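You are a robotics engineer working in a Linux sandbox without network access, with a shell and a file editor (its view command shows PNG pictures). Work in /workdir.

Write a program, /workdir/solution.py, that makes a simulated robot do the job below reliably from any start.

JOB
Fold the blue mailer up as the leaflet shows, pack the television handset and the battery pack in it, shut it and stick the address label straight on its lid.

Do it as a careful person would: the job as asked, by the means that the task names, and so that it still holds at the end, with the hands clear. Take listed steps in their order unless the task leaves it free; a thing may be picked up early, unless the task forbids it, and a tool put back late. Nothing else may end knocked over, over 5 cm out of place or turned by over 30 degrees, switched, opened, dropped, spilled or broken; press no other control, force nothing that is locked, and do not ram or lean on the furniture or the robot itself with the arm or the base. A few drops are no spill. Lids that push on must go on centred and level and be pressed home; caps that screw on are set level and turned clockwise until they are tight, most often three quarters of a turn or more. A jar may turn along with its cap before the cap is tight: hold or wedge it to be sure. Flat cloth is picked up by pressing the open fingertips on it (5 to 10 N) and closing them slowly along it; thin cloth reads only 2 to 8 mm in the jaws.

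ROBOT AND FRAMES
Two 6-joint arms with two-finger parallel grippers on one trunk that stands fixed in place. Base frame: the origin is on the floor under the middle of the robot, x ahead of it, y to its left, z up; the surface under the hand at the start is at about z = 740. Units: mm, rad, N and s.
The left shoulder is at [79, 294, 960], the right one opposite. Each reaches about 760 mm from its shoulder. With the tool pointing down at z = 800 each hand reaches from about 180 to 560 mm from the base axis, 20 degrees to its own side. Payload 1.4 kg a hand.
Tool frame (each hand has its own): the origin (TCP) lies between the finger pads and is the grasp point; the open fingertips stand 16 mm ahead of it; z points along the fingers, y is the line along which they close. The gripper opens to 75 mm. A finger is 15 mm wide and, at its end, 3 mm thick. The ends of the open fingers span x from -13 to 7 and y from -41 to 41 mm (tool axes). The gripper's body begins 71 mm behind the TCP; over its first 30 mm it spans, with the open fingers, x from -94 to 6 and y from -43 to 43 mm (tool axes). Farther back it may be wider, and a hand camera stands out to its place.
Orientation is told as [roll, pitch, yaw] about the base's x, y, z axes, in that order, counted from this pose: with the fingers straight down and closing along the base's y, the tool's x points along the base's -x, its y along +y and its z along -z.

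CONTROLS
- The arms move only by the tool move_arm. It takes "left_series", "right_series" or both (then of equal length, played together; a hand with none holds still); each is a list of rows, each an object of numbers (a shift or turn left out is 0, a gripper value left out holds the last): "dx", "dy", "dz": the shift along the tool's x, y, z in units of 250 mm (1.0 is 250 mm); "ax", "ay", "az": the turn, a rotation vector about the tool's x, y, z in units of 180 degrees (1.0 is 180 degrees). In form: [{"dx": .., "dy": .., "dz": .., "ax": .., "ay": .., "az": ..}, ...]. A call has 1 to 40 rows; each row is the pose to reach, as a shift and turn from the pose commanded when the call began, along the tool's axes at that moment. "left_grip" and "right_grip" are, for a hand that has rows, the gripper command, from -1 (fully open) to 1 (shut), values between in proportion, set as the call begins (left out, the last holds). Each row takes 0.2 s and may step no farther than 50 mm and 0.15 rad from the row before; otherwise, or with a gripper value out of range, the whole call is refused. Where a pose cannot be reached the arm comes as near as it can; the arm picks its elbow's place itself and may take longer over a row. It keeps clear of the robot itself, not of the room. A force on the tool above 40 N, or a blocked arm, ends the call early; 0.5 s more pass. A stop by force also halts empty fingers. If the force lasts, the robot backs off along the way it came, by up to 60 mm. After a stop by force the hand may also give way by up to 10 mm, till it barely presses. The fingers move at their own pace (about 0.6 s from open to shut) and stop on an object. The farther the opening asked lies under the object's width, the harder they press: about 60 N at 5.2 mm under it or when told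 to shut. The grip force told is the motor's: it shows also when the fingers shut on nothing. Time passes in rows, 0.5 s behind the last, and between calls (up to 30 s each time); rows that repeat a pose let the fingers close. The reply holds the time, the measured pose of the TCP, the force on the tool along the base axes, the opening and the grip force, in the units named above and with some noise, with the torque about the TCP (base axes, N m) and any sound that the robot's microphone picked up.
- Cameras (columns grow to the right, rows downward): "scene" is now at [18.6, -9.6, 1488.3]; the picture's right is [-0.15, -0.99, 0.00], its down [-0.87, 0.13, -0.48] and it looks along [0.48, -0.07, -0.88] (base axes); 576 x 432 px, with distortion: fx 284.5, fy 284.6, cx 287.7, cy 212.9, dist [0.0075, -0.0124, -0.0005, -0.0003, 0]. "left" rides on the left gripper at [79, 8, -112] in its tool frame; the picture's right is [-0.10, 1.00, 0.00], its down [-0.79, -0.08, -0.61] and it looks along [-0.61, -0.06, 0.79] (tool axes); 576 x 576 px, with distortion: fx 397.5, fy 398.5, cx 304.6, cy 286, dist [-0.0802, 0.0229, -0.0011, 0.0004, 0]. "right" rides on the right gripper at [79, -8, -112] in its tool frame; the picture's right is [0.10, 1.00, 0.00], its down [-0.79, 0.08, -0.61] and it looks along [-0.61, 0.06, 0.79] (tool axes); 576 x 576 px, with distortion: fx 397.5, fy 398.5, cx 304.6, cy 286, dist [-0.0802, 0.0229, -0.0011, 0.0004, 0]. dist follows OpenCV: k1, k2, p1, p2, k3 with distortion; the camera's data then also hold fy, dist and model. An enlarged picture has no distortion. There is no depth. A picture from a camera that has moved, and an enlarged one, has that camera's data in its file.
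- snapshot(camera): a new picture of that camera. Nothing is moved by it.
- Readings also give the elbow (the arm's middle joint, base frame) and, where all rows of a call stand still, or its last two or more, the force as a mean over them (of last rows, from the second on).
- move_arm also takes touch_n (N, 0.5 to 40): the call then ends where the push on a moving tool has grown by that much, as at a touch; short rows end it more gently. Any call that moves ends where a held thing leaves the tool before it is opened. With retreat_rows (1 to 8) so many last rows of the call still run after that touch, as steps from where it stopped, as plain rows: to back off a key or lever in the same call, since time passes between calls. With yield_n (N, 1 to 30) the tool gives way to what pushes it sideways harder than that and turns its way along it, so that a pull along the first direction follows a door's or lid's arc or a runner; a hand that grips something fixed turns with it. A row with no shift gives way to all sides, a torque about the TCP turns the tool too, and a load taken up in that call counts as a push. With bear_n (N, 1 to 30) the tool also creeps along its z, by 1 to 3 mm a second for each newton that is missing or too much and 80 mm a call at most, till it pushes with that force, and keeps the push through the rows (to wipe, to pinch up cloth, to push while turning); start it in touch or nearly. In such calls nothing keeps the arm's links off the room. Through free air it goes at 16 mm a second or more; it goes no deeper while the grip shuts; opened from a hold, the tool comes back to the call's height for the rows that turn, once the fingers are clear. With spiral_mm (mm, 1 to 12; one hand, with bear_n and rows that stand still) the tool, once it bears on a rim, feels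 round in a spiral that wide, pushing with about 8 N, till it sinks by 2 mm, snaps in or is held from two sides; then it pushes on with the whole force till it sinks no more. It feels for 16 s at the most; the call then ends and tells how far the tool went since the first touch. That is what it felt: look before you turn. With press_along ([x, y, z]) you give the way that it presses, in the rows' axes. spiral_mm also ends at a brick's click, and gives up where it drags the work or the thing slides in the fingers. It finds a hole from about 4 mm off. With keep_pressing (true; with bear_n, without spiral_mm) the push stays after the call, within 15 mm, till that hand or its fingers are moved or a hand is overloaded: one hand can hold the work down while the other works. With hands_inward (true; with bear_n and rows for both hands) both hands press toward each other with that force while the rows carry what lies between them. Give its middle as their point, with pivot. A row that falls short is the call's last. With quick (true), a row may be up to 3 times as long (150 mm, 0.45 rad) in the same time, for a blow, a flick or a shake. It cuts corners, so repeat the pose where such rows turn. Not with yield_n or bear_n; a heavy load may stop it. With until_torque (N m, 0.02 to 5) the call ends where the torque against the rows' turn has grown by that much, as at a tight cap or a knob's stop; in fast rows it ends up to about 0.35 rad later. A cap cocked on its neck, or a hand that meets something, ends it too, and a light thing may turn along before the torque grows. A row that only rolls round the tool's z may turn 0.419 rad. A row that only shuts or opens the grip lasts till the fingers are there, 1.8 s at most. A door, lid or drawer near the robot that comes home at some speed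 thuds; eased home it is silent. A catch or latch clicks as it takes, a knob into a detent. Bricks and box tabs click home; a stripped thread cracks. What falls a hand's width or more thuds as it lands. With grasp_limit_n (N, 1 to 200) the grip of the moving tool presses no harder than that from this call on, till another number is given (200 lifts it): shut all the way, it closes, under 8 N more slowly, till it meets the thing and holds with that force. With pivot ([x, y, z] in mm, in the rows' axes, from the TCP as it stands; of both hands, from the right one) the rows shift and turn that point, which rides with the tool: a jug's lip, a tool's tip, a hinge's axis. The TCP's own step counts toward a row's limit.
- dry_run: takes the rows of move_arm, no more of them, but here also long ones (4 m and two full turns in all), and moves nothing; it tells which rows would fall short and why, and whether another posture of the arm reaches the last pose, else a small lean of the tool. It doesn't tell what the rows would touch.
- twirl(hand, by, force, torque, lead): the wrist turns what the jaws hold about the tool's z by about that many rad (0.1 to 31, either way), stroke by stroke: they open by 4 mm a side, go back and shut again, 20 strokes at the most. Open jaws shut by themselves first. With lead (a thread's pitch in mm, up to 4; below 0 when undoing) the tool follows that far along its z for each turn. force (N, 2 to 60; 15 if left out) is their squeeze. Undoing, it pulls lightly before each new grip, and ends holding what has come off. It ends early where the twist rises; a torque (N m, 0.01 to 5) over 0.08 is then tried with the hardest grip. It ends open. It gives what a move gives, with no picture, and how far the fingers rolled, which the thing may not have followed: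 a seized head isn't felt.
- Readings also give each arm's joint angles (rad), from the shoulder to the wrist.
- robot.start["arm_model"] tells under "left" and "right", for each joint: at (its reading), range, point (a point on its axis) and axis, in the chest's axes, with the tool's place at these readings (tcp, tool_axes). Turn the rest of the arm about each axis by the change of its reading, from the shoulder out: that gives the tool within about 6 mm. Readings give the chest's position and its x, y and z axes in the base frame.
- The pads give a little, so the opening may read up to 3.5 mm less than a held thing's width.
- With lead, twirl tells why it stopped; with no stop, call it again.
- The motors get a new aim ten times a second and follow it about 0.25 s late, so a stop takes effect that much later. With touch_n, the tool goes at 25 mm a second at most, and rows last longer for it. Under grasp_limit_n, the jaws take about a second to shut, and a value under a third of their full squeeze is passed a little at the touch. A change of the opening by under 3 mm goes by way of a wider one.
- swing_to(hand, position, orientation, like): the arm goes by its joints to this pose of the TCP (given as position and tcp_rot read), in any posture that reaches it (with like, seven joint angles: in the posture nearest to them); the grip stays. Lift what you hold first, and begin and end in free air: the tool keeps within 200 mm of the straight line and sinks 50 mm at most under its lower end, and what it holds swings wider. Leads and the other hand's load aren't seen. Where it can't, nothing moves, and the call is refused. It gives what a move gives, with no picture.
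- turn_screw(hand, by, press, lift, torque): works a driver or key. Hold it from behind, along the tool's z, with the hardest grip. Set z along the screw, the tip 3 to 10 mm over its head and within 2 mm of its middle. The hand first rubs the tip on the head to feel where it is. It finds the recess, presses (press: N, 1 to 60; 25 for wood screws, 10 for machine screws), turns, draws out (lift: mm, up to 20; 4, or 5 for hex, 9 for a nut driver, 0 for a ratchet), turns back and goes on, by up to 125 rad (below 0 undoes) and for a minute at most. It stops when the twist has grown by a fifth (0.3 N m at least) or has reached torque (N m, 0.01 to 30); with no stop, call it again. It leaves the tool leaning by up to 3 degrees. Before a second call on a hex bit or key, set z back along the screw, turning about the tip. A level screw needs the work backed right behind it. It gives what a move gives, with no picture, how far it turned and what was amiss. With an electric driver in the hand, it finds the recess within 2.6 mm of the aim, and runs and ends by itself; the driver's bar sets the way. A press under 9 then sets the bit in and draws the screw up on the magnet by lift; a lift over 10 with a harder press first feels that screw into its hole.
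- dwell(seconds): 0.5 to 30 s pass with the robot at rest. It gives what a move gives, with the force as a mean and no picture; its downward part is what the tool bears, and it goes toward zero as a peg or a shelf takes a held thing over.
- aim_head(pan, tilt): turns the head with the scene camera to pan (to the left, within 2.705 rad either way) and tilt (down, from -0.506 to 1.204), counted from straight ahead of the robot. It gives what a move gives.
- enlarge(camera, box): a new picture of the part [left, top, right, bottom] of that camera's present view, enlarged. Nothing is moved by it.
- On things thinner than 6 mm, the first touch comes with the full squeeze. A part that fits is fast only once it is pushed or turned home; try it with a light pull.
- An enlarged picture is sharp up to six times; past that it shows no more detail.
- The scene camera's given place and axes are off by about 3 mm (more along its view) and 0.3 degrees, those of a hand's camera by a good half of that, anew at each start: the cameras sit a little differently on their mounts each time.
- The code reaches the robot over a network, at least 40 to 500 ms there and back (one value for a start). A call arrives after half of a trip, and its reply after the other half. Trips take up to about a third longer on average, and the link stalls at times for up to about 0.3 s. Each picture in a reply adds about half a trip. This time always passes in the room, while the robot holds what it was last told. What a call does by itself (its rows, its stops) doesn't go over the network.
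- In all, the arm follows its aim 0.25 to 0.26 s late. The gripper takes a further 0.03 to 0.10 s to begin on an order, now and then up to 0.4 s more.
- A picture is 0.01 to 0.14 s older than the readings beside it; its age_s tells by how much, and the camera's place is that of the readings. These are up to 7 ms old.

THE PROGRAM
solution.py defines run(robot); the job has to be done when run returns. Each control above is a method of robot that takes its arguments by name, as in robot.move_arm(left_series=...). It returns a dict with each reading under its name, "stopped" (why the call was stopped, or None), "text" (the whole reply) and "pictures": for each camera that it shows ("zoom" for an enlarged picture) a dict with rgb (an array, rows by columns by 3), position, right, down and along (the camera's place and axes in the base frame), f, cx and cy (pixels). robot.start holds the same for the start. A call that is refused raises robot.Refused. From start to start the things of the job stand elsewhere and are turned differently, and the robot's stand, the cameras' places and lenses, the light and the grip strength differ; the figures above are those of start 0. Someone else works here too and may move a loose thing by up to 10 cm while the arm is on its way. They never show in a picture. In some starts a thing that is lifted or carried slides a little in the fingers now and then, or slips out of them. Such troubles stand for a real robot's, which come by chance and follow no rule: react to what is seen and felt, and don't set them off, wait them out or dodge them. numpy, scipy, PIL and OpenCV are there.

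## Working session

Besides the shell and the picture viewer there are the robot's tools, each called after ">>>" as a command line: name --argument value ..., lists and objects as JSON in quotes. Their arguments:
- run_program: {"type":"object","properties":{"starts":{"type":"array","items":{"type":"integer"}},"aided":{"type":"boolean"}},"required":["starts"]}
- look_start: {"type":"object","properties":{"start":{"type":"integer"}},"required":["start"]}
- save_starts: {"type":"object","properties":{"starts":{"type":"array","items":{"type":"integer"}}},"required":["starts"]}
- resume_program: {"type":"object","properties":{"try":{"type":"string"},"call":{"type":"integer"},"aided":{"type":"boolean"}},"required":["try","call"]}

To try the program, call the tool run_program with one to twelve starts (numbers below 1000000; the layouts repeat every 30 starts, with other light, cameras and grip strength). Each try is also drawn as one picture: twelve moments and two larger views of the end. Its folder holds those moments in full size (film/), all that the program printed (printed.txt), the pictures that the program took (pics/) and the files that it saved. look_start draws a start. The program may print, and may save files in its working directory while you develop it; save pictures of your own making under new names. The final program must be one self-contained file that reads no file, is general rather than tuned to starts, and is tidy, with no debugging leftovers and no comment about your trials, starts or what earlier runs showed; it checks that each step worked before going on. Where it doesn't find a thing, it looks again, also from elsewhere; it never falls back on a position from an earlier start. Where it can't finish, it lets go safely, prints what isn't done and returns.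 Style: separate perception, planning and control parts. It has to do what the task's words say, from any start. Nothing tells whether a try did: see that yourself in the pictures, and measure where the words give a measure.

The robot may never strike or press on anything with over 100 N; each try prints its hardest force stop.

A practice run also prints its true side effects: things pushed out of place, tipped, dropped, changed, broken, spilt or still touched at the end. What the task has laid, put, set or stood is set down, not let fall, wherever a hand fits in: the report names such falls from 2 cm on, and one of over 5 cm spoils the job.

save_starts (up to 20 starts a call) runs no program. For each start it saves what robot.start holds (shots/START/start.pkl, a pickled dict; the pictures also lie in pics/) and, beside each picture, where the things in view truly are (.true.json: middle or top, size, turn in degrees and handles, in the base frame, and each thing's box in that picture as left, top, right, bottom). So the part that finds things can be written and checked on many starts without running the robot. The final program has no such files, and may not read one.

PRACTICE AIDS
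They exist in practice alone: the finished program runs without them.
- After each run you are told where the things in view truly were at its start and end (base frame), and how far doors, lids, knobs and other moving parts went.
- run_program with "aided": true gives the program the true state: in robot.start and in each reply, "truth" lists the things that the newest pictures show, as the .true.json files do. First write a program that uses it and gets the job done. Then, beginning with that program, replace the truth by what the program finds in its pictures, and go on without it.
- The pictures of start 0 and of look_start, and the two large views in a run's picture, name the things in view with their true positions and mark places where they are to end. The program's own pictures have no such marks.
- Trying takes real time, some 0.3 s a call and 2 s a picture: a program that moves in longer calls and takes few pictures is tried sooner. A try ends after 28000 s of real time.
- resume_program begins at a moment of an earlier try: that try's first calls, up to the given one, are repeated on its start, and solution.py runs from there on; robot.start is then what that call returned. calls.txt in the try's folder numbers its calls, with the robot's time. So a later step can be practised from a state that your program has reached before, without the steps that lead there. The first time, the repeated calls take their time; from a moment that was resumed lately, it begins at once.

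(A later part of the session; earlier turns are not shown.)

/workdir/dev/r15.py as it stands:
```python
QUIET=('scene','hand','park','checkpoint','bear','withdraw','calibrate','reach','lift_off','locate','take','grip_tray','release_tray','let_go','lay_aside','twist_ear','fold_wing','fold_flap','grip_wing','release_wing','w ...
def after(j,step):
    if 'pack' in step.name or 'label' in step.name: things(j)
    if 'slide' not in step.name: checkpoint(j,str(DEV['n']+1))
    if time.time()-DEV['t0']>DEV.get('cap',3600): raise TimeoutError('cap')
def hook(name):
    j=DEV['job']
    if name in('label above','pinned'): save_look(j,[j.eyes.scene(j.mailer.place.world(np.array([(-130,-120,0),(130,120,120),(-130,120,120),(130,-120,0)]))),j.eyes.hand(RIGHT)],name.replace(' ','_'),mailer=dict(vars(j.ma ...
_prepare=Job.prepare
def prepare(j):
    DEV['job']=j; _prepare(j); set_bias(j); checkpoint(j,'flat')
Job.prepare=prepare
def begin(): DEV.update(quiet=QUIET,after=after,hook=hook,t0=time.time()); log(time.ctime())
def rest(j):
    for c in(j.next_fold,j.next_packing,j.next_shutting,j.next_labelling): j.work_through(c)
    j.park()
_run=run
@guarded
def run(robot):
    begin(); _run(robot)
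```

View /workdir/pics/s.png

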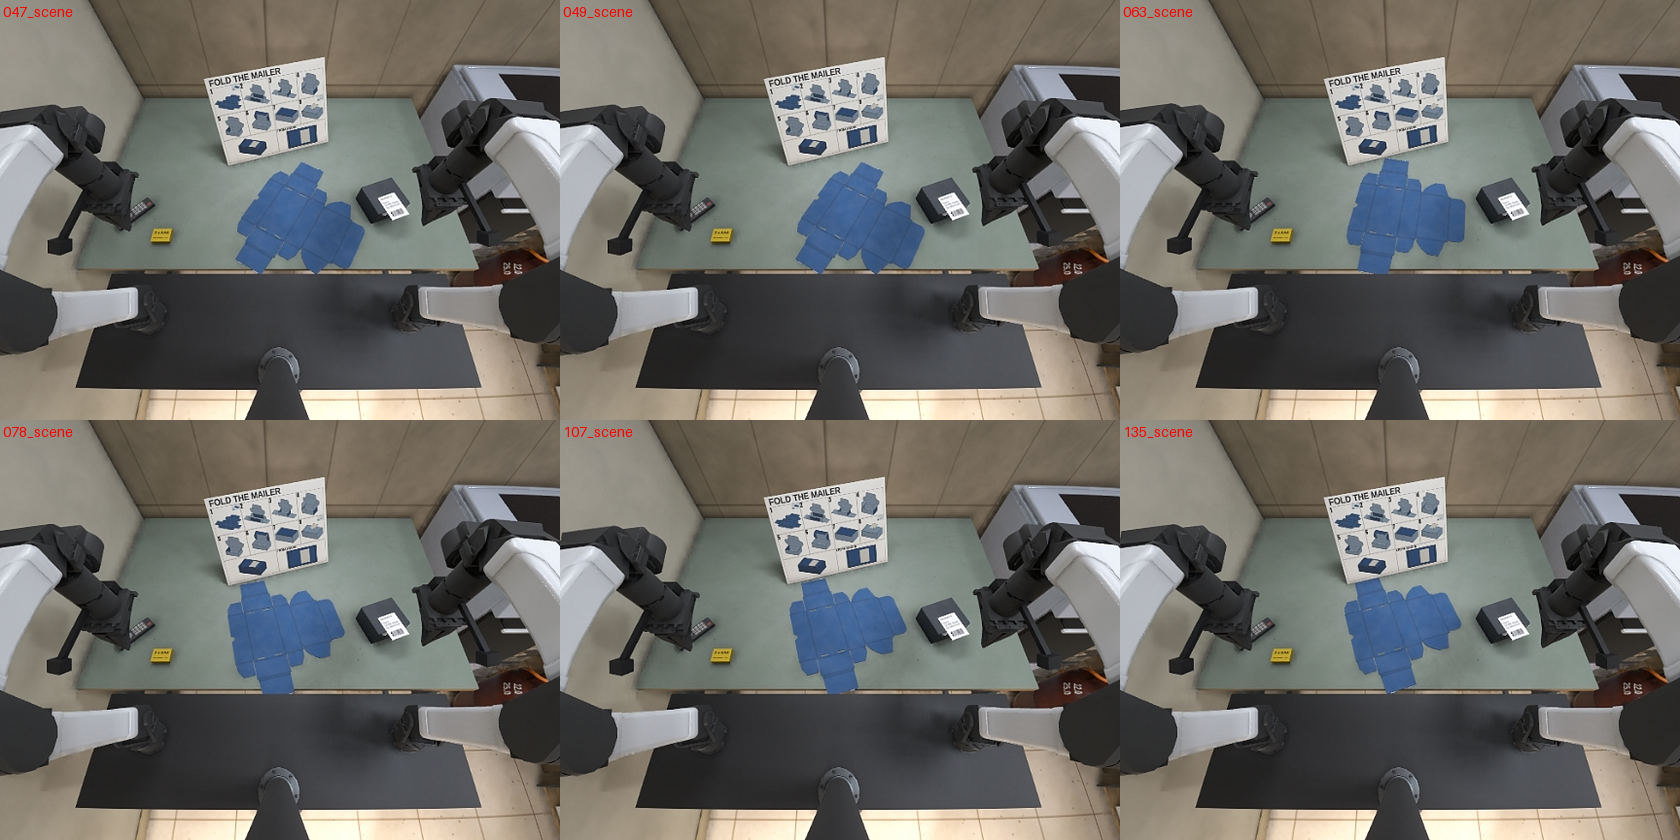

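```bash
cd /workdir && wc src/*.py dev/dev.py dev/aided.py dev/r15.py && cat src/a_geometry.py src/d_control.py
```

```text
   205    977   7318 src/a_geometry.py
   263   1452  12769 src/b_perception.py
   147    834   6816 src/b_things.py
   243   1571  12911 src/b_tray.py
   463   3269  22779 src/c_planning.py
   259   1321  12002 src/d_control.py
   176    986   8679 src/e_job.py
   251   1452  13398 src/f_walls.py
   200   1148  10946 src/g_pack.py
    67    405   3670 src/h_label.py
   198    969   9789 src/i_run.py
   114    907   7870 dev/dev.py
    54    243   3619 dev/aided.py
    20     56   1126 dev/r15.py
  2660  15590 133692 total
"""Fold the blue mailer, pack the handset and the battery pack, shut it and label it.

Lengths are in mm, forces in N and angles in degrees unless a name says otherwise.
The mailer's frame has u along its long side (to the right when the lid points away
from the robot), v toward the lid and w up from the table.
"""
import re
from collections import Counter, namedtuple
from contextlib import suppress
from copy import copy
from dataclasses import dataclass, field, replace
from functools import partial

import cv2
import numpy as np
from scipy import ndimage, sparse
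from scipy.optimize import least_squares
from scipy.sparse.csgraph import dijkstra
from scipy.spatial.transform import Rotation


class Setback(Exception):
    """A step did not work; it may be tried again."""


class Slip(Setback):
    """What the fingers held has left them."""


# ======================================================================================
# Geometry: frames, the mailer's panels and the arms
# ======================================================================================

TABLE = 740.0
CARD = 2.2
LEFT, RIGHT = -1, 1
SIDES = (RIGHT, LEFT)
HAND_NAME = {LEFT: "left", RIGHT: "right"}
U, V, UP = np.eye(3)
TOOL_DOWN = np.diag([-1.0, 1.0, -1.0])


def vec(*values):
    return np.array(values, float)


def unit(v):
    return v / np.linalg.norm(v, axis=-1, keepdims=True)


def rotation(rotvec):
    """Rotation matrix of a rotation vector in rad."""
    angle = np.sqrt(np.dot(rotvec, rotvec))
    if angle < 1e-12:
        return np.eye(3)
    x, y, z = np.asarray(rotvec) / angle
    cross = np.array([[0, -z, y], [z, 0, -x], [-y, x, 0]])
    return np.eye(3) + np.sin(angle) * cross + (1 - np.cos(angle)) * cross @ cross


def rotvec(matrix):
    return Rotation.from_matrix(matrix).as_rotvec()


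def turn(axis, degrees):
    return rotation(np.radians(degrees) * axis)


def cos(degrees):
    return np.cos(np.radians(degrees))


def sin(degrees):
    return np.sin(np.radians(degrees))


def wrap(degrees, period=360.0):
    return (degrees + period / 2) % period - period / 2


@dataclass
class Place:
    """Where a thing lies on the table."""
    x: float
    y: float
    yaw: float

    @property
    def axes(self):
        return turn(UP, self.yaw)

    @property
    def origin(self):
        return vec(self.x, self.y, TABLE)

    def world(self, points):
        return np.asarray(points, float) @ self.axes.T + self.origin

    def local(self, points):
        return (points - self.origin) @ self.axes

    def distance(self, other):
        return np.hypot(self.x - other.x, self.y - other.y)


Panel = namedtuple("Panel", "parent hinge axis outline")


def _panels():
    """The blank's panels, parents first, with their outlines as it lies flat."""
    panels = {}

    def add(name, parent, hinge, axis, outline):
        flat = np.array([(u, v, CARD / 2) for u, v in outline], float)
        if np.cross(flat, np.roll(flat, -1, 0))[:, 2].sum() < 0:
            flat = flat[::-1]
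        panels[name] = Panel(parent, vec(*hinge, CARD / 2), axis, flat)

    def across(half):
        return half + [(-u, v) for u, v in half[::-1]]

    def along(side, half):
        return [(side * u, v) for u, v in half + [(u, -v) for u, v in half[::-1]]]

    add("base", None, (0, 0), U, across([(98.3, -54), (98.3, 54)]))
    add("front", "base", (0, -54), -U, across([(95, -54), (95, -114.5), (10.3, -114.5)]))
    add("back", "base", (0, 54), U, across([(95, 54), (95, 115.2)]))
    add("lid", "back", (0, 115.2), U, across([(87, 115.2), (87, 220)]))
    corner = [(62 + 20 * cos(a), 253.3 + 20 * sin(a)) for a in (0, 30, 60, 90)]
    add("flap", "lid", (0, 220), U, across([(82, 220)] + corner))
    ear = [(95, 56.8), (141.5, 56.8), (144.2, 59.5), (144.2, 97), (119.5, 110.5), (95, 112.3)]
    wing = [(87, 117.3), (97, 119.5), (107, 124.5), (117, 133), (126, 143.5), (133, 153.5),
            (138.5, 163), (138.5, 194), (87, 211.5)]
    for s in SIDES:
        add(("front ear", s), "front", (95 * s, 0), -s * V, [(s * u, -v) for u, v in ear])
        add(("back ear", s), "back", (95 * s, 0), -s * V, [(s * u, v) for u, v in ear])
        add(("wing", s), "lid", (87 * s, 0), -s * V, [(s * u, v) for u, v in wing])
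        add(("outer", s), "base", (98.3 * s, 0), -s * V, along(s, [(98.3, 55), (159.3, 55)]))
        add(("top", s), ("outer", s), (159.3 * s, 0), -s * V, along(s, [(159.3, 52), (166, 51.6)]))
        add(("inner", s), ("top", s), (166 * s, 0), -s * V, along(s, [(166, 51.6), (224.5, 48.3)]))
    return panels


PANELS = _panels()


def panel_frames(angles):
    """For each panel the rotation and shift that take its flat points to the folded ones."""
    frames = {"base": (np.eye(3), np.zeros(3))}
    for name, panel in PANELS.items():
        if panel.parent is not None:
            axes, shift = frames[panel.parent]
            fold = turn(panel.axis, angles.get(name, 0.0))
            frames[name] = axes @ fold, shift + axes @ (panel.hinge - fold @ panel.hinge)
    return frames


def folded(angles, name, point):
    """Where a point (u, v, w) of the flat blank, on the given panel, is after folding."""
    axes, shift = panel_frames(angles)[name]
    return axes @ np.asarray(point, float) + shift


class Arm:
    """Kinematics of one arm's six moving joints (rad), from the robot's own model."""
    MOVING = [0, 1, 3, 4, 5, 6]

    def __init__(self, model, chest):
        self.home = np.array(model["at"])[self.MOVING]
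        self.low, self.high = np.array(model["range"])[self.MOVING].T
        self.points = np.array(model["point"])[self.MOVING] + chest
        self.axes = unit(np.array(model["axis"])[self.MOVING])
        self.tcp = np.array(model["tcp"]) + chest
        self.tool = Rotation.from_matrix(np.array(model["tool_axes"]).T).as_matrix()

    def chain(self, q):
        """The TCP, the tool's axes, and a point on each joint's axis with that axis."""
        total, shift, points, axes = np.eye(3), np.zeros(3), [], []
        for point, axis, angle in zip(self.points, self.axes, q - self.home):
            points.append(total @ point + shift)
            axes.append(total @ axis)
            step = rotation(axis * angle)
            shift = shift + total @ (point - step @ point)
            total = total @ step
        return total @ self.tcp + shift, total @ self.tool, np.array(points), np.array(axes)

    def pose(self, q):
        return self.chain(q)[:2]

    def jacobian(self, q, at):
        tcp, tool, points, axes = self.chain(q)
        return np.vstack([np.cross(axes, tcp + tool @ at - points).T, axes.T])

    def solve(self, tcp, tool, q):
        """The joint angles near q that reach a pose, and what is left of the error."""
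        weights = vec(1, 1, 1, 200, 200, 200)
        for _ in range(40):
            now, now_tool, points, axes = self.chain(q)
            error = np.r_[tcp - now, rotvec(tool @ now_tool.T)] * weights
            if np.abs(error).max() < 0.03:
                break
            jacobian = np.vstack([np.cross(axes, now - points).T, axes.T]) * weights[:, None]
            step = np.linalg.solve(jacobian.T @ jacobian + 25 * np.eye(6), jacobian.T @ error)
            q = np.clip(q + step * min(1, 0.5 / np.abs(step).max()), self.low, self.high)
        return q, np.abs(error).max()


# ======================================================================================
# Control: the two hands
# ======================================================================================

STIFFNESS = vec(80, 80, 80, 10, 10, 10) * 1000      # of the joints, N mm / rad
FRICTION = vec(350, 1050, 950, 70, 70, 70)          # of the joints, N mm
MOST_BEND = vec(142, 0.43)                          # mm, rad: beyond it an arm counts as blocked
MOST_ROWS = 40

TRUNK = vec(153, 851)                               # front and top of the trunk's plate
HULL = np.array([(87, 0, -122, 32), (0, 0, 0, 26), (0, 0, -40, 45), (-44, 0, -110, 50),
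                 (-44, 0, -166, 50)] + [(x, y, -80, 29) for x in (-81, -5) for y in (-50, 50)])

Row = namedtuple("Row", "tcp axes goal drift way")


def apart(a, b):
    """Distance and angle (rad) between two poses."""
    return np.linalg.norm(a.tcp - b.tcp), np.linalg.norm(rotvec(a.axes.T @ b.axes))


def blend(a, b, share):
    """A row part of the way from one row to the next."""
    twist = rotvec(a.axes.T @ b.axes)
    return b._replace(tcp=a.tcp + (b.tcp - a.tcp) * share, axes=a.axes @ rotation(twist * share))


def trunk_gap(tcp, axes):
    """The room between the trunk and balls that enclose the hand."""
    out = (tcp + HULL[:, :3] @ axes.T)[:, ::2] - TRUNK
    return (np.linalg.norm(out.clip(0), axis=1) + out.max(1).clip(None, 0) - HULL[:, 3]).min()


class Hand:
    """One arm: what it reads, how far off that reading is, and what it was last told."""

    def __init__(self, side, start):
        self.side, self.name = side, HAND_NAME[side]
        self.arm = Arm(start["arm_model"][self.name], vec(*start["chest position"]))
        self.offset = np.zeros(6)
        self.sag = np.zeros(6)
        self.lead = np.zeros(6)
        self.astray = False
        self.read(start)
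        self.resync()

    def read(self, reply):
        self.read_tcp = vec(*reply[self.name + "_position"])
        self.read_axes = (Rotation.from_euler("xyz", reply[self.name + "_tcp_rot"]).as_matrix()
                          @ TOOL_DOWN)
        joints = vec(*reply[self.name + "_joint angles"])[Arm.MOVING]
        self.joints = self.arm.solve(self.read_tcp, self.read_axes, joints)[0]
        self.force = vec(*reply[self.name + "_wrist_force"])
        self.gap = reply[self.name + "_finger_gap"]

    def pose(self):
        return self.arm.pose(self.joints + self.offset)

    def point(self, at=TIP):
        tcp, axes = self.pose()
        return tcp + axes @ at

    @property
    def way(self):
        return self.told.way

    def push(self):
        """The force that the fingers exert, judged by how far the joints are deflected."""
        command = self.arm.solve(self.told.tcp, self.told.axes, self.joints)[0]
        torque = STIFFNESS * (command - self.joints - self.sag) - FRICTION * self.told.drift
        levers = self.arm.jacobian(self.joints + self.offset, self.way.at)[:3].T
        return np.linalg.lstsq(levers / FRICTION[:, None], torque / FRICTION, rcond=None)[0]

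    def slack(self, way):
        """How many degrees the joints are from their limits at a way; below zero out of reach."""
        joints, start = self.arm.home, Way(*self.arm.pose(self.arm.home), at=np.zeros(3))
        for share in (0.3, 0.6, 1):
            stage = start.toward(way, share)
            joints, error = self.arm.solve(stage.tcp, stage.axes, joints)
        joints = joints - self.offset
        room = np.degrees(np.minimum(joints - self.arm.low, self.arm.high - joints).min())
        return min(room - error, trunk_gap(way.tcp, way.axes))

    def resync(self):
        """After a stop the arm's aim is where it stands."""
        way = Way(self.point(), self.pose()[1])
        self.told = Row(self.read_tcp, self.read_axes, self.joints, np.zeros(6), way)

    def fall_short(self, rows, short):
        """A call ended between two rows: the arm's aim is known only roughly."""
        share = np.clip(1 - short / max(apart(*rows)[0], 0.1), 0, 1)
        self.told, self.astray = blend(*rows, share), True

    def recalibrate(self, offset):
        self.offset = offset
        tcp, axes = self.arm.pose(self.told.goal + offset)
        self.told = self.told._replace(way=Way(tcp + axes @ TIP, axes))

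    def learn_sag(self):
        self.sag = np.clip(self.sag + 0.6 * (self.told.goal - self.joints), -0.03, 0.03)

    def learn_lead(self):
        """Aim beyond the present way by what the joints lag, for as long as the push lasts."""
        self.lead = np.clip(self.lead + self.told.goal - self.joints, -0.2, 0.2)

    def plan(self, ways):
        """Commands that make the soft joints follow the ways and push as they say."""
        goal, drift, rows = self.told.goal, self.told.drift, []
        low, high = self.arm.low + 0.02, self.arm.high - 0.02
        for way in ways:
            true, error = self.arm.solve(way.tcp, way.axes, goal + self.offset)
            if error > 6:
                raise Setback(f"the {self.name} hand does not reach {way.point.round()}")
            drift = np.clip(drift + (true - self.offset - goal) / 0.004, -1, 1)
            goal = true - self.offset
            jacobian = self.arm.jacobian(true, way.at)
            bend = jacobian[:3].T @ way.force / STIFFNESS
            strain = np.linalg.norm((jacobian @ bend).reshape(2, 3), axis=1) / MOST_BEND
            self.lead = self.lead * way.force.any()
            command = goal + self.sag + self.lead + bend / max(*strain, 1) + FRICTION * drift / STIFFNESS
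            rows.append(Row(*self.arm.pose(np.clip(command, low, high)), goal, drift, way))
        return rows

    def series(self, rows):
        tcp, axes = self.told.tcp, self.told.axes
        steps = [np.r_[axes.T @ (row.tcp - tcp) / 250, rotvec(axes.T @ row.axes) / np.pi]
                 for row in rows]
        return [dict(zip(("dx", "dy", "dz", "ax", "ay", "az"), step.tolist())) for step in steps]


class Body:
    """Moves both hands along ways given in the base frame."""

    def __init__(self, robot):
        self.robot = robot
        self.hands = {side: Hand(side, robot.start) for side in SIDES}
        self.clicks = 0

    def call(self, name, **arguments):
        try:
            reply = getattr(self.robot, name)(**arguments)
        except self.robot.Refused as refusal:
            raise Setback(f"the robot refused: {refusal}") from refusal
        if "left_position" in reply:
            for hand in self.hands.values():
                hand.read(reply)
        self.clicks += "".join(re.findall(r"heard:.*", reply["text"])).count("click")
        trace(self, name, reply)  # DEV
        return reply

    def wait(self, seconds):
        self.call("dwell", seconds=seconds)

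    def go(self, ways, gaps=None, step=30.0, free=False, **options):
        """Play the ways of one or both hands together; `free` says that they end in free air."""
        gaps = gaps or {}
        ways = {**{side: [self.hands[side].way] for side in gaps}, **ways}
        rows = self._rows(self._interpolated(ways, step))
        check_rows(self, rows)  # DEV
        grips = {HAND_NAME[side] + "_grip": 1 - 2 * gap / OPEN for side, gap in gaps.items()}
        most = MOST_ROWS
        most = DEV.pop("chunk", most)  # DEV
        for first in range(0, len(next(iter(rows.values()))), most):
            part = {side: rows[side][first:first + most] for side in rows}
            series = {HAND_NAME[s] + "_series": self.hands[s].series(part[s]) for s in part}
            before = {side: self.hands[side].told for side in part}
            for side in part:
                self.hands[side].told = part[side][-1]
            reply = self.call("move_arm", **series, **grips, **options)
            if reply["stopped"]:
                for hand in self.hands.values():
                    hand.resync()
                raise (Slip if "left the tool" in reply["stopped"] else Setback)(reply["stopped"])
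            short = re.search(r"out of reach.*?\(row (\d+):.*?short by ([\d.]+) mm", reply["text"])
            if short:
                index = int(short[1]) - 1
                for side in part:
                    self.hands[side].fall_short(([before[side]] + part[side])[index:index + 2],
                                                float(short[2]))
                if first + index < len(rows[side]) - 3:
                    raise Setback("a hand could not follow its way")
        if free:
            for side in rows:
                self.settle(self.hands[side])

    def insist(self, ways, gaps=None, **options):
        """Go on to the ends of the ways even if card that lay between the fingers gives way."""
        for _ in range(4):
            try:
                return self.go(ways, gaps, **options)
            except Slip:
                ways = {side: track[-1:] for side, track in ways.items()}

    def settle(self, hand):
        """In free air: restore the arm's aim if a row fell short, else learn how it sags."""
        if hand.astray:
            angles = Rotation.from_matrix(hand.told.axes @ TOOL_DOWN).as_euler("xyz")
            self.call("swing_to", hand=hand.name, position=hand.told.tcp.tolist(),
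                      orientation=angles.tolist(), like=np.insert(hand.joints, 2, 0).tolist())
            hand.astray = False
        else:
            hand.learn_sag()

    def _interpolated(self, ways, step):
        legs = max(map(len, ways.values()))
        tracks = {side: [self.hands[side].way] + track + track[-1:] * (legs - len(track))
                  for side, track in ways.items()}
        fine = {side: [] for side in ways}
        for leg in range(legs):
            pairs = {side: track[leg:leg + 2] for side, track in tracks.items()}
            count = 1
            for a, b in pairs.values():
                shift, angle = apart(a, b)
                count = max(count, b.rows if b is not a else 1, shift / step, angle / 0.12,
                            np.linalg.norm(a.force - b.force) / 5)
            count = int(np.ceil(count))
            for side, (a, b) in pairs.items():
                fine[side] += [a.toward(b, (i + 1) / count) for i in range(count)]
        return fine

    def _rows(self, ways):
        plans = {side: self.hands[side].plan(track) for side, track in ways.items()}
        rows = {side: [self.hands[side].told] for side in plans}
        for targets in zip(*plans.values()):
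            strides = [apart(rows[side][-1], row) for side, row in zip(plans, targets)]
            count = int(np.ceil(max(max(shift / 48, angle / 0.145, 1) for shift, angle in strides)))
            for side, row in zip(plans, targets):
                last = rows[side][-1]
                rows[side] += [blend(last, row, (i + 1) / count) for i in range(count)]
        return {side: track[1:] + track[-1:] for side, track in rows.items()}


class Eyes:
    """Takes pictures, with the cameras' poses corrected."""

    def __init__(self, body):
        self.body = body
        pictures = body.robot.start["pictures"]
        self.calibration = Calibration(body.hands, pictures)
        self.overview = Picture(pictures["scene"])

    def scene(self, points=None):
        """The head's view, enlarged to the given points."""
        if points is None:
            data = self.body.call("snapshot", camera="scene")["pictures"]["scene"]
            self.overview = Picture(data)
        else:
            pixels, size = self.overview.project(points), self.overview.size
            low = np.clip(pixels.min(0) - 10, 0, size - 40)
            high = np.clip(pixels.max(0) + 10, low + 40, size)
            box = np.r_[low, high].round().astype(int).tolist()
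            data = self.body.call("enlarge", camera="scene", box=box)["pictures"]["zoom"]
        return self.calibration.picture(Calibration.SCENE, data)

    def hand(self, side):
        name = HAND_NAME[side]
        return self.calibration.picture(side, self.body.call("snapshot", camera=name)["pictures"][name])
```

```bash
cd /workdir && cat src/e_job.py src/b_things.py
```

```text
# ======================================================================================
# The job
# ======================================================================================

MOST_ATTEMPTS = 5
Step = namedtuple("Step", "name act expected", defaults=[{}])


class Job:
    def __init__(self, robot):
        self.body = Body(robot)
        self.hands = self.body.hands
        self.go = self.body.go
        self.eyes = Eyes(self.body)
        self.mailer = None
        self.holder = None          # the hand that grips the tray's wall
        self.carried = None         # the thing in the left hand, and its grasp
        self.things = {}            # where the loose things were last seen
        self.packed = set()
        self.label = None           # where the label is on the lid
        self.rubbed = False
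        self.attempts = Counter()
        self.locked = set()         # the side walls whose tabs have clicked

    # ---- moves that all steps share ----

    @staticmethod
    def parking(side):
        return Way(vec(250, -330 * side, 985), TOOL_DOWN)

    def park(self, sides=SIDES, gaps=None):
        self.go({side: [self.parking(side)] for side in sides}, gaps, step=45, free=True)

    def withdraw(self):
        """Take the free hands to where their cameras see the whole mailer; tell which they are."""
        sides = [side for side in SIDES if side != self.holder]
        self.go({side: [watching(self.mailer.place, side)] for side in sides}, dict.fromkeys(sides, 0),
                step=45, free=True)
        return sides

    def overhead(self, side, way, height=110.0):
        """A way above another one, drawn in toward the shoulder to stay within reach."""
        rise = max(TABLE + height - way.point[2], 0)
        inward = unit((self.parking(side).point - way.point) * (1, 1, 0))
        return way.moved(UP * rise + inward * max(rise - 60, 0) * 0.6)

    def reach(self, ways, gaps=None):
        """Bring hands from above to ways that lie in free air."""
        tracks = {side: [self.overhead(side, way), self.overhead(side, way, 75), way]
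                  for side, way in ways.items()}
        self.go(tracks, gaps, step=45, free=True)

    def bear(self, ways, force=None):
        """Set the fingers down softly from just above their ways and press."""
        self.go({side: [way.moved(UP * 3, rows=2), way.moved(force=-UP * 2, rows=4),
                        way.moved(force=-UP * 4, rows=2), way.moved(force=-UP * force) if force else way]
                 for side, way in ways.items()})

    def lift_off(self, sides, height=50.0):
        """Take the load off the fingers where they stand, and raise them."""
        tracks = {}
        for side in sides:
            way = self.hands[side].way
            way = replace(way, point=self.hands[side].point(way.at))
            tracks[side] = [way.moved(force=UP * way.force[2] / 2), way.moved(UP * 4, rows=2),
                            way.moved(UP * height)]
        self.go(tracks)

    def crease(self, side):
        """Push harder if a fold has not gone all the way; hold it, easing off as the crease gives."""
        hand = self.hands[side]
        way = hand.way
        for _ in range(2):
            if (way.point - hand.point(way.at)) @ unit(way.force) > 4:
                hand.learn_lead()
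                self.go({side: [way.moved(force=way.force, rows=4)]})
        self.go({side: [way.moved(force=0.9 * way.force, rows=30)]})
        self.body.wait(6)

    def pry(self, side, name, edge, axes, holder, top):
        """Raise a flat panel by friction on its edge, and keep the finger behind it."""
        inward = self.mailer.place.axes @ np.cross(PANELS[name].axis, UP)
        ways = [replace(prying(self.mailer, name, edge, slope, axes), rows=2)
                for slope in (0, 0, *between(0, top, 6))]
        outside = ways[0].moved(-9 * inward - UP)
        holder = holder.moved(force=-16 * UP)
        self.reach({side: outside.moved(UP * 14), -side: holder.moved(UP * 14)},
                   dict.fromkeys(SIDES, 0))
        self.bear({-side: holder})
        for _ in range(4):
            self.bear({side: outside}, 4)
            self.go({side: [ways[0].moved(force=ways[0].force - 4 * UP, rows=9)],
                     -side: [resisting(holder, ways[0])]})
            DEV["chunk"] = DEV.get("pry chunk", 40)  # DEV
            self.go({side: ways, -side: [resisting(holder, way) for way in ways]})
            if self.hands[side].push() @ inward > 1.0:
                return
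            self.go({side: [ways[-1].moved(-20 * inward), outside.moved(20 * UP)], -side: [holder]})
        raise Setback("an edge of the card keeps slipping off the finger")

    # ---- finding the blank and calibrating the hands ----

    def find_blank(self):
        """Find the flat blank with the hands out of the way."""
        self.park(gaps=dict.fromkeys(SIDES, 0))
        coarse = match_blank(self.eyes.scene())
        if coarse is None:
            raise Setback("the flat blank is not in view")
        picture = self.eyes.scene(coarse.world(RIM_POINTS))
        place = fit_blank(picture, coarse)
        if place is None:
            raise Setback("the blank's outline does not fit")
        self.mailer = Mailer(place, dict.fromkeys(PANELS, 0.0))
        DEV["place"] = place  # DEV

    def calibrate(self, stations):
        pictures, place = [], self.mailer.place
        for ways in stations:
            self.go({side: [way] for side, way in ways.items()}, step=45, free=True)
            pictures += [(side, self.eyes.hand(side)) for side in ways]
        self.park()
        pictures.append((Calibration.SCENE, self.eyes.scene(place.world(RIM_POINTS))))
        after = fit_blank(pictures[-1][1], place)
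        if after is None or after.distance(place) > 3 or abs(after.yaw - place.yaw) > 1:
            raise Setback("the blank was moved during the calibration")
        calibration = self.eyes.calibration
        counts = calibration.learn(after, pictures)
        self.mailer.place = Place(*calibration.places[-1])
        if min(counts[side] for side in SIDES) < 2:
            raise Setback("a hand's camera did not see enough of the blank")

    # ---- finding the mailer as it is folded ----

    def look(self, expected):
        """Find the mailer's place and angles with the head and the free hands; give the head's picture."""
        guesses = [self.mailer.angles, {**self.mailer.angles, **expected}]
        for reach in (0, 60, 90):
            sides, before = self.withdraw(), self.mailer.place
            corners = np.vstack([Shape(before, angles).corners for angles in guesses])
            margins = (40 + 1.5 * reach) * np.array([(1, 1, 1), (1, -1, 1), (-1, 1, 0), (-1, -1, 0)])
            pictures = [self.eyes.scene(np.vstack(corners + margins[:, None]))] + list(map(self.eyes.hand, sides))
            hands = [(*hand.pose(), hand.gap) for hand in self.hands.values()]
            place, angles, agreement = MailerFit([Evidence(p, hands) for p in pictures], before, guesses).solve(reach)
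            DEV.get("seen", lambda *_: 0)(self, pictures, expected, place, angles, agreement)  # DEV
            if agreement > 0.6:
                self.mailer = Mailer(place, angles)
            if agreement > 0.88 and place.distance(before) < 30:
                break
        if agreement <= 0.6:
            raise Setback("the mailer is not in view")
        DEV.get("mend", lambda *_: 0)(self)  # DEV
        return pictures[0]

    # ---- finding the loose things ----

    def locate(self, thing):
        """Look for a thing with the head, then with the hand on its side out of the way and as the eye."""
        side = RIGHT if thing is LABEL else LEFT
        region = np.array([(x, -y * side, TABLE) for x in (200, 680) for y in (60, 600)])
        self.park([side])
        place = find_thing(self.eyes.scene(region), thing)
        for x, y in ((330, 150), (300, 400), (430, 260), (230, 280)):
            if place is None:
                station = viewing(vec(x, -y * side, TABLE + 190), vec(x + 130, -(y + 40) * side, TABLE))
                self.go({side: [station]}, {side: OPEN}, step=45, free=True)
                place = find_thing(self.eyes.scene(region), thing) or find_thing(self.eyes.hand(side), thing)
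        if place is None:
            raise Setback(f"the {thing.name} is not in view")
        self.things[thing] = place
        return place

    def locate_closely(self, thing, near):
        """Look at a thing with the hand that hovers over it; None if that does not show it."""
        return find_thing(self.eyes.hand(RIGHT if thing is LABEL else LEFT), thing, near)


# ======================================================================================
# Perception: the loose things
# ======================================================================================

Thing = namedtuple("Thing", "name length width bottom top")
HANDSET = Thing("television handset", 136, 42, 0, 17)
BATTERY = Thing("battery pack", 60, 45, 0, 16)
LABEL = Thing("address label", 85, 62, 75, 75)
FEEDER = Thing("label feeder", 122, 122, 0, 75)


def corners(thing, margin=0.0):
    """A thing's corners in its own frame, whose x runs along its length."""
    x, y = thing.length / 2 + margin, thing.width / 2 + margin
    return np.array([(a * x, b * y, z) for z in (thing.top, thing.bottom)
                     for a, b in ((1, 1), (-1, 1), (-1, -1), (1, -1))], float)


def feeder_of(label):
    """The feeder's place from that of the label, whose x points to its free end."""
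    return Place(*label.world(-40 * U)[:2], label.yaw)


def ramp(values, zero, one):
    return np.clip((values - zero) / (one - zero), 0, 1)


def outline_layer(picture, thing):
    """For each pixel, from 0 to 1, how far it may belong to the thing."""
    if thing is LABEL:
        return (ramp(picture.light - 2.5 * picture.green, 1.3, 1.55)
                * ramp(np.abs(picture.blue), 0.55, 0.35))
    foreign = [ramp(picture.green, -0.04, -0.11), ramp(picture.light, 0.6, 0.35),
               ramp(picture.blue, -0.25, -0.6)]
    return np.max(foreign, 0) * ramp(picture.blue, 0.45, 0.25)


def looks_like(picture, thing, place):
    """Whether the print and the surroundings at a place are those of the thing."""
    def share(mask, margin=-3.0, shift=0.0):
        face = place.world(corners(thing, margin)[:4] + shift * U)
        total, area = cover(mask.astype(np.float32), picture.project(face))
        return total / max(area, 1)

    if thing is BATTERY:
        return share((picture.green > 0.3) & (picture.blue < -0.6)) > 0.5
    if thing is HANDSET:
        red = (picture.green < -0.3) & (picture.blue < -0.3)
        keys = picture.light > 1.2 * cv2.blur(picture.light, (15, 15))
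        return 0.002 < share(red) < 0.1 and share(keys) > 0.03
    dark = (picture.light < 0.8) & (picture.blue < 0.5)
    return 0.02 < share(picture.light < 1.15) < 0.5 and share(dark, 20) - share(dark) / 3 > 0.3


def cover(layer, polygon):
    """The sum of a layer over a convex polygon, and the polygon's area."""
    low = np.clip(np.floor(polygon.min(0)).astype(int) - 1, 0, None)
    patch = layer[low[1]:max(int(polygon[:, 1].max()) + 3, 0),
                  low[0]:max(int(polygon[:, 0].max()) + 3, 0)]
    if patch.size == 0:
        return 0.0, 0.0
    fine = np.zeros(np.array(patch.shape) * 4, np.uint8)
    hull = cv2.convexHull(np.round(((polygon - low) * 4 + 1.5) * 16).astype(np.int32))
    cv2.fillConvexPoly(fine, hull, 255, shift=4)
    mask = cv2.resize(fine, patch.shape[::-1], interpolation=cv2.INTER_AREA) / 255
    return (mask * patch).sum(), mask.sum()


def climb(score, start, steps, rounds=5):
    """Maximise a score by trying steps along each unknown, halving them round by round."""
    best, value = np.array(start, float), score(start)
    for size in 0.5 ** np.arange(rounds):
        for _ in range(8):
            before = value
            for move in np.vstack([steps, -steps]) * size:
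                trial = score(best + move)
                if trial > value:
                    best, value = best + move, trial
            if value == before:
                break
    return best, value


def find_thing(picture, thing, near=None):
    """Where a thing lies (its yaw is that of its length, up to a half turn), or None."""
    layer = outline_layer(picture, thing)
    scale = picture.focal[0] / np.linalg.norm(picture.position - vec(400, 0, TABLE))
    layer = np.maximum(layer, _small_holes(layer, (50 * scale) ** 2))

    def score(p):
        total, area = cover(layer, picture.project(Place(*p).world(corners(thing))))
        return total - area / 2

    for guess in _candidates(picture, thing, layer, near):
        place = Place(*climb(score, guess, np.diag([4.0, 4.0, 4.0]))[0])
        outline = picture.project(place.world(corners(thing)))
        total, area = cover(layer, outline)
        wide_total, wide_area = cover(layer, picture.project(place.world(corners(thing, 10))))
        shown = area / cv2.contourArea(cv2.convexHull(outline.astype(np.float32)))
        whole = shown > (0.55 if near else 0.95) and total > 0.82 * area
        alone = wide_total - total < 0.4 * (wide_area - area)
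        if DEV.get("v"): print("   cand", thing.name, guess, whole, round(total / max(area, 1), 2), round((wide_total - total) / max(wide_area - area, 1), 2), looks_like(picture, thing, place))  # DEV
        if whole and alone and looks_like(picture, thing, place):
            return replace(place, yaw=180 + wrap(place.yaw, 180))
    return None


def _small_holes(layer, largest):
    labels, _ = ndimage.label(layer < 0.5)
    holes = (np.bincount(labels.ravel()) < largest)[labels] & (labels > 0)
    return cv2.dilate(holes.astype(np.float32), np.ones((3, 3)))


def _candidates(picture, thing, layer, near):
    """The few places where a patch of about the thing's shape stands out best."""
    cell, radius = 4.0, 24
    view = TopView(picture, thing.top, cell)
    layer = np.nan_to_num(picture.sample(layer, picture.project(view.points)), nan=0.6)
    layer = np.pad(layer, radius, constant_values=0.6)
    grid = np.stack(np.mgrid[-radius:radius + 1, -radius:radius + 1], -1) * cell
    yaws, scores = np.arange(0, 180, 10.0), []
    for yaw in yaws:
        beyond = (np.abs(grid @ turn(UP, yaw)[:2, :2]) - corners(thing)[0, :2]).max(-1)
        inner, ring = beyond < 0, (beyond > 8) & (beyond < 24)
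        template = (inner / inner.sum() - ring / ring.sum()).astype(np.float32)
        scores.append(cv2.matchTemplate(layer, template, cv2.TM_CCORR))
    best, turns = np.max(scores, 0), yaws[np.argmax(scores, 0)]
    if near:
        best[np.linalg.norm(view.points - near.origin, axis=-1) > 170] = 0
    best[view.points[..., 0] > (620 if thing is LABEL else 780)] = 0
    for _ in range(6):
        index = np.unravel_index(best.argmax(), best.shape)
        if best[index] < 0.45:
            return
        yield vec(*view.points[index][:2], turns[index])
        best[np.linalg.norm(view.points - view.points[index], axis=-1) < 50] = 0


def hindrances(picture):
    """A grid, with its origin and cell, of what the sliding blank should keep clear of."""
    view = TopView(picture, 0, 2.5)
    foreign = ~(view.table | view.card) & (view.points[..., 0] > 275)
    foreign |= view.points[..., 0] < 165
    rows, columns = foreign.shape
    return foreign.reshape(rows // 4, 4, columns // 4, 4).mean((1, 3)) > 0.7, view.low, 10.0
```

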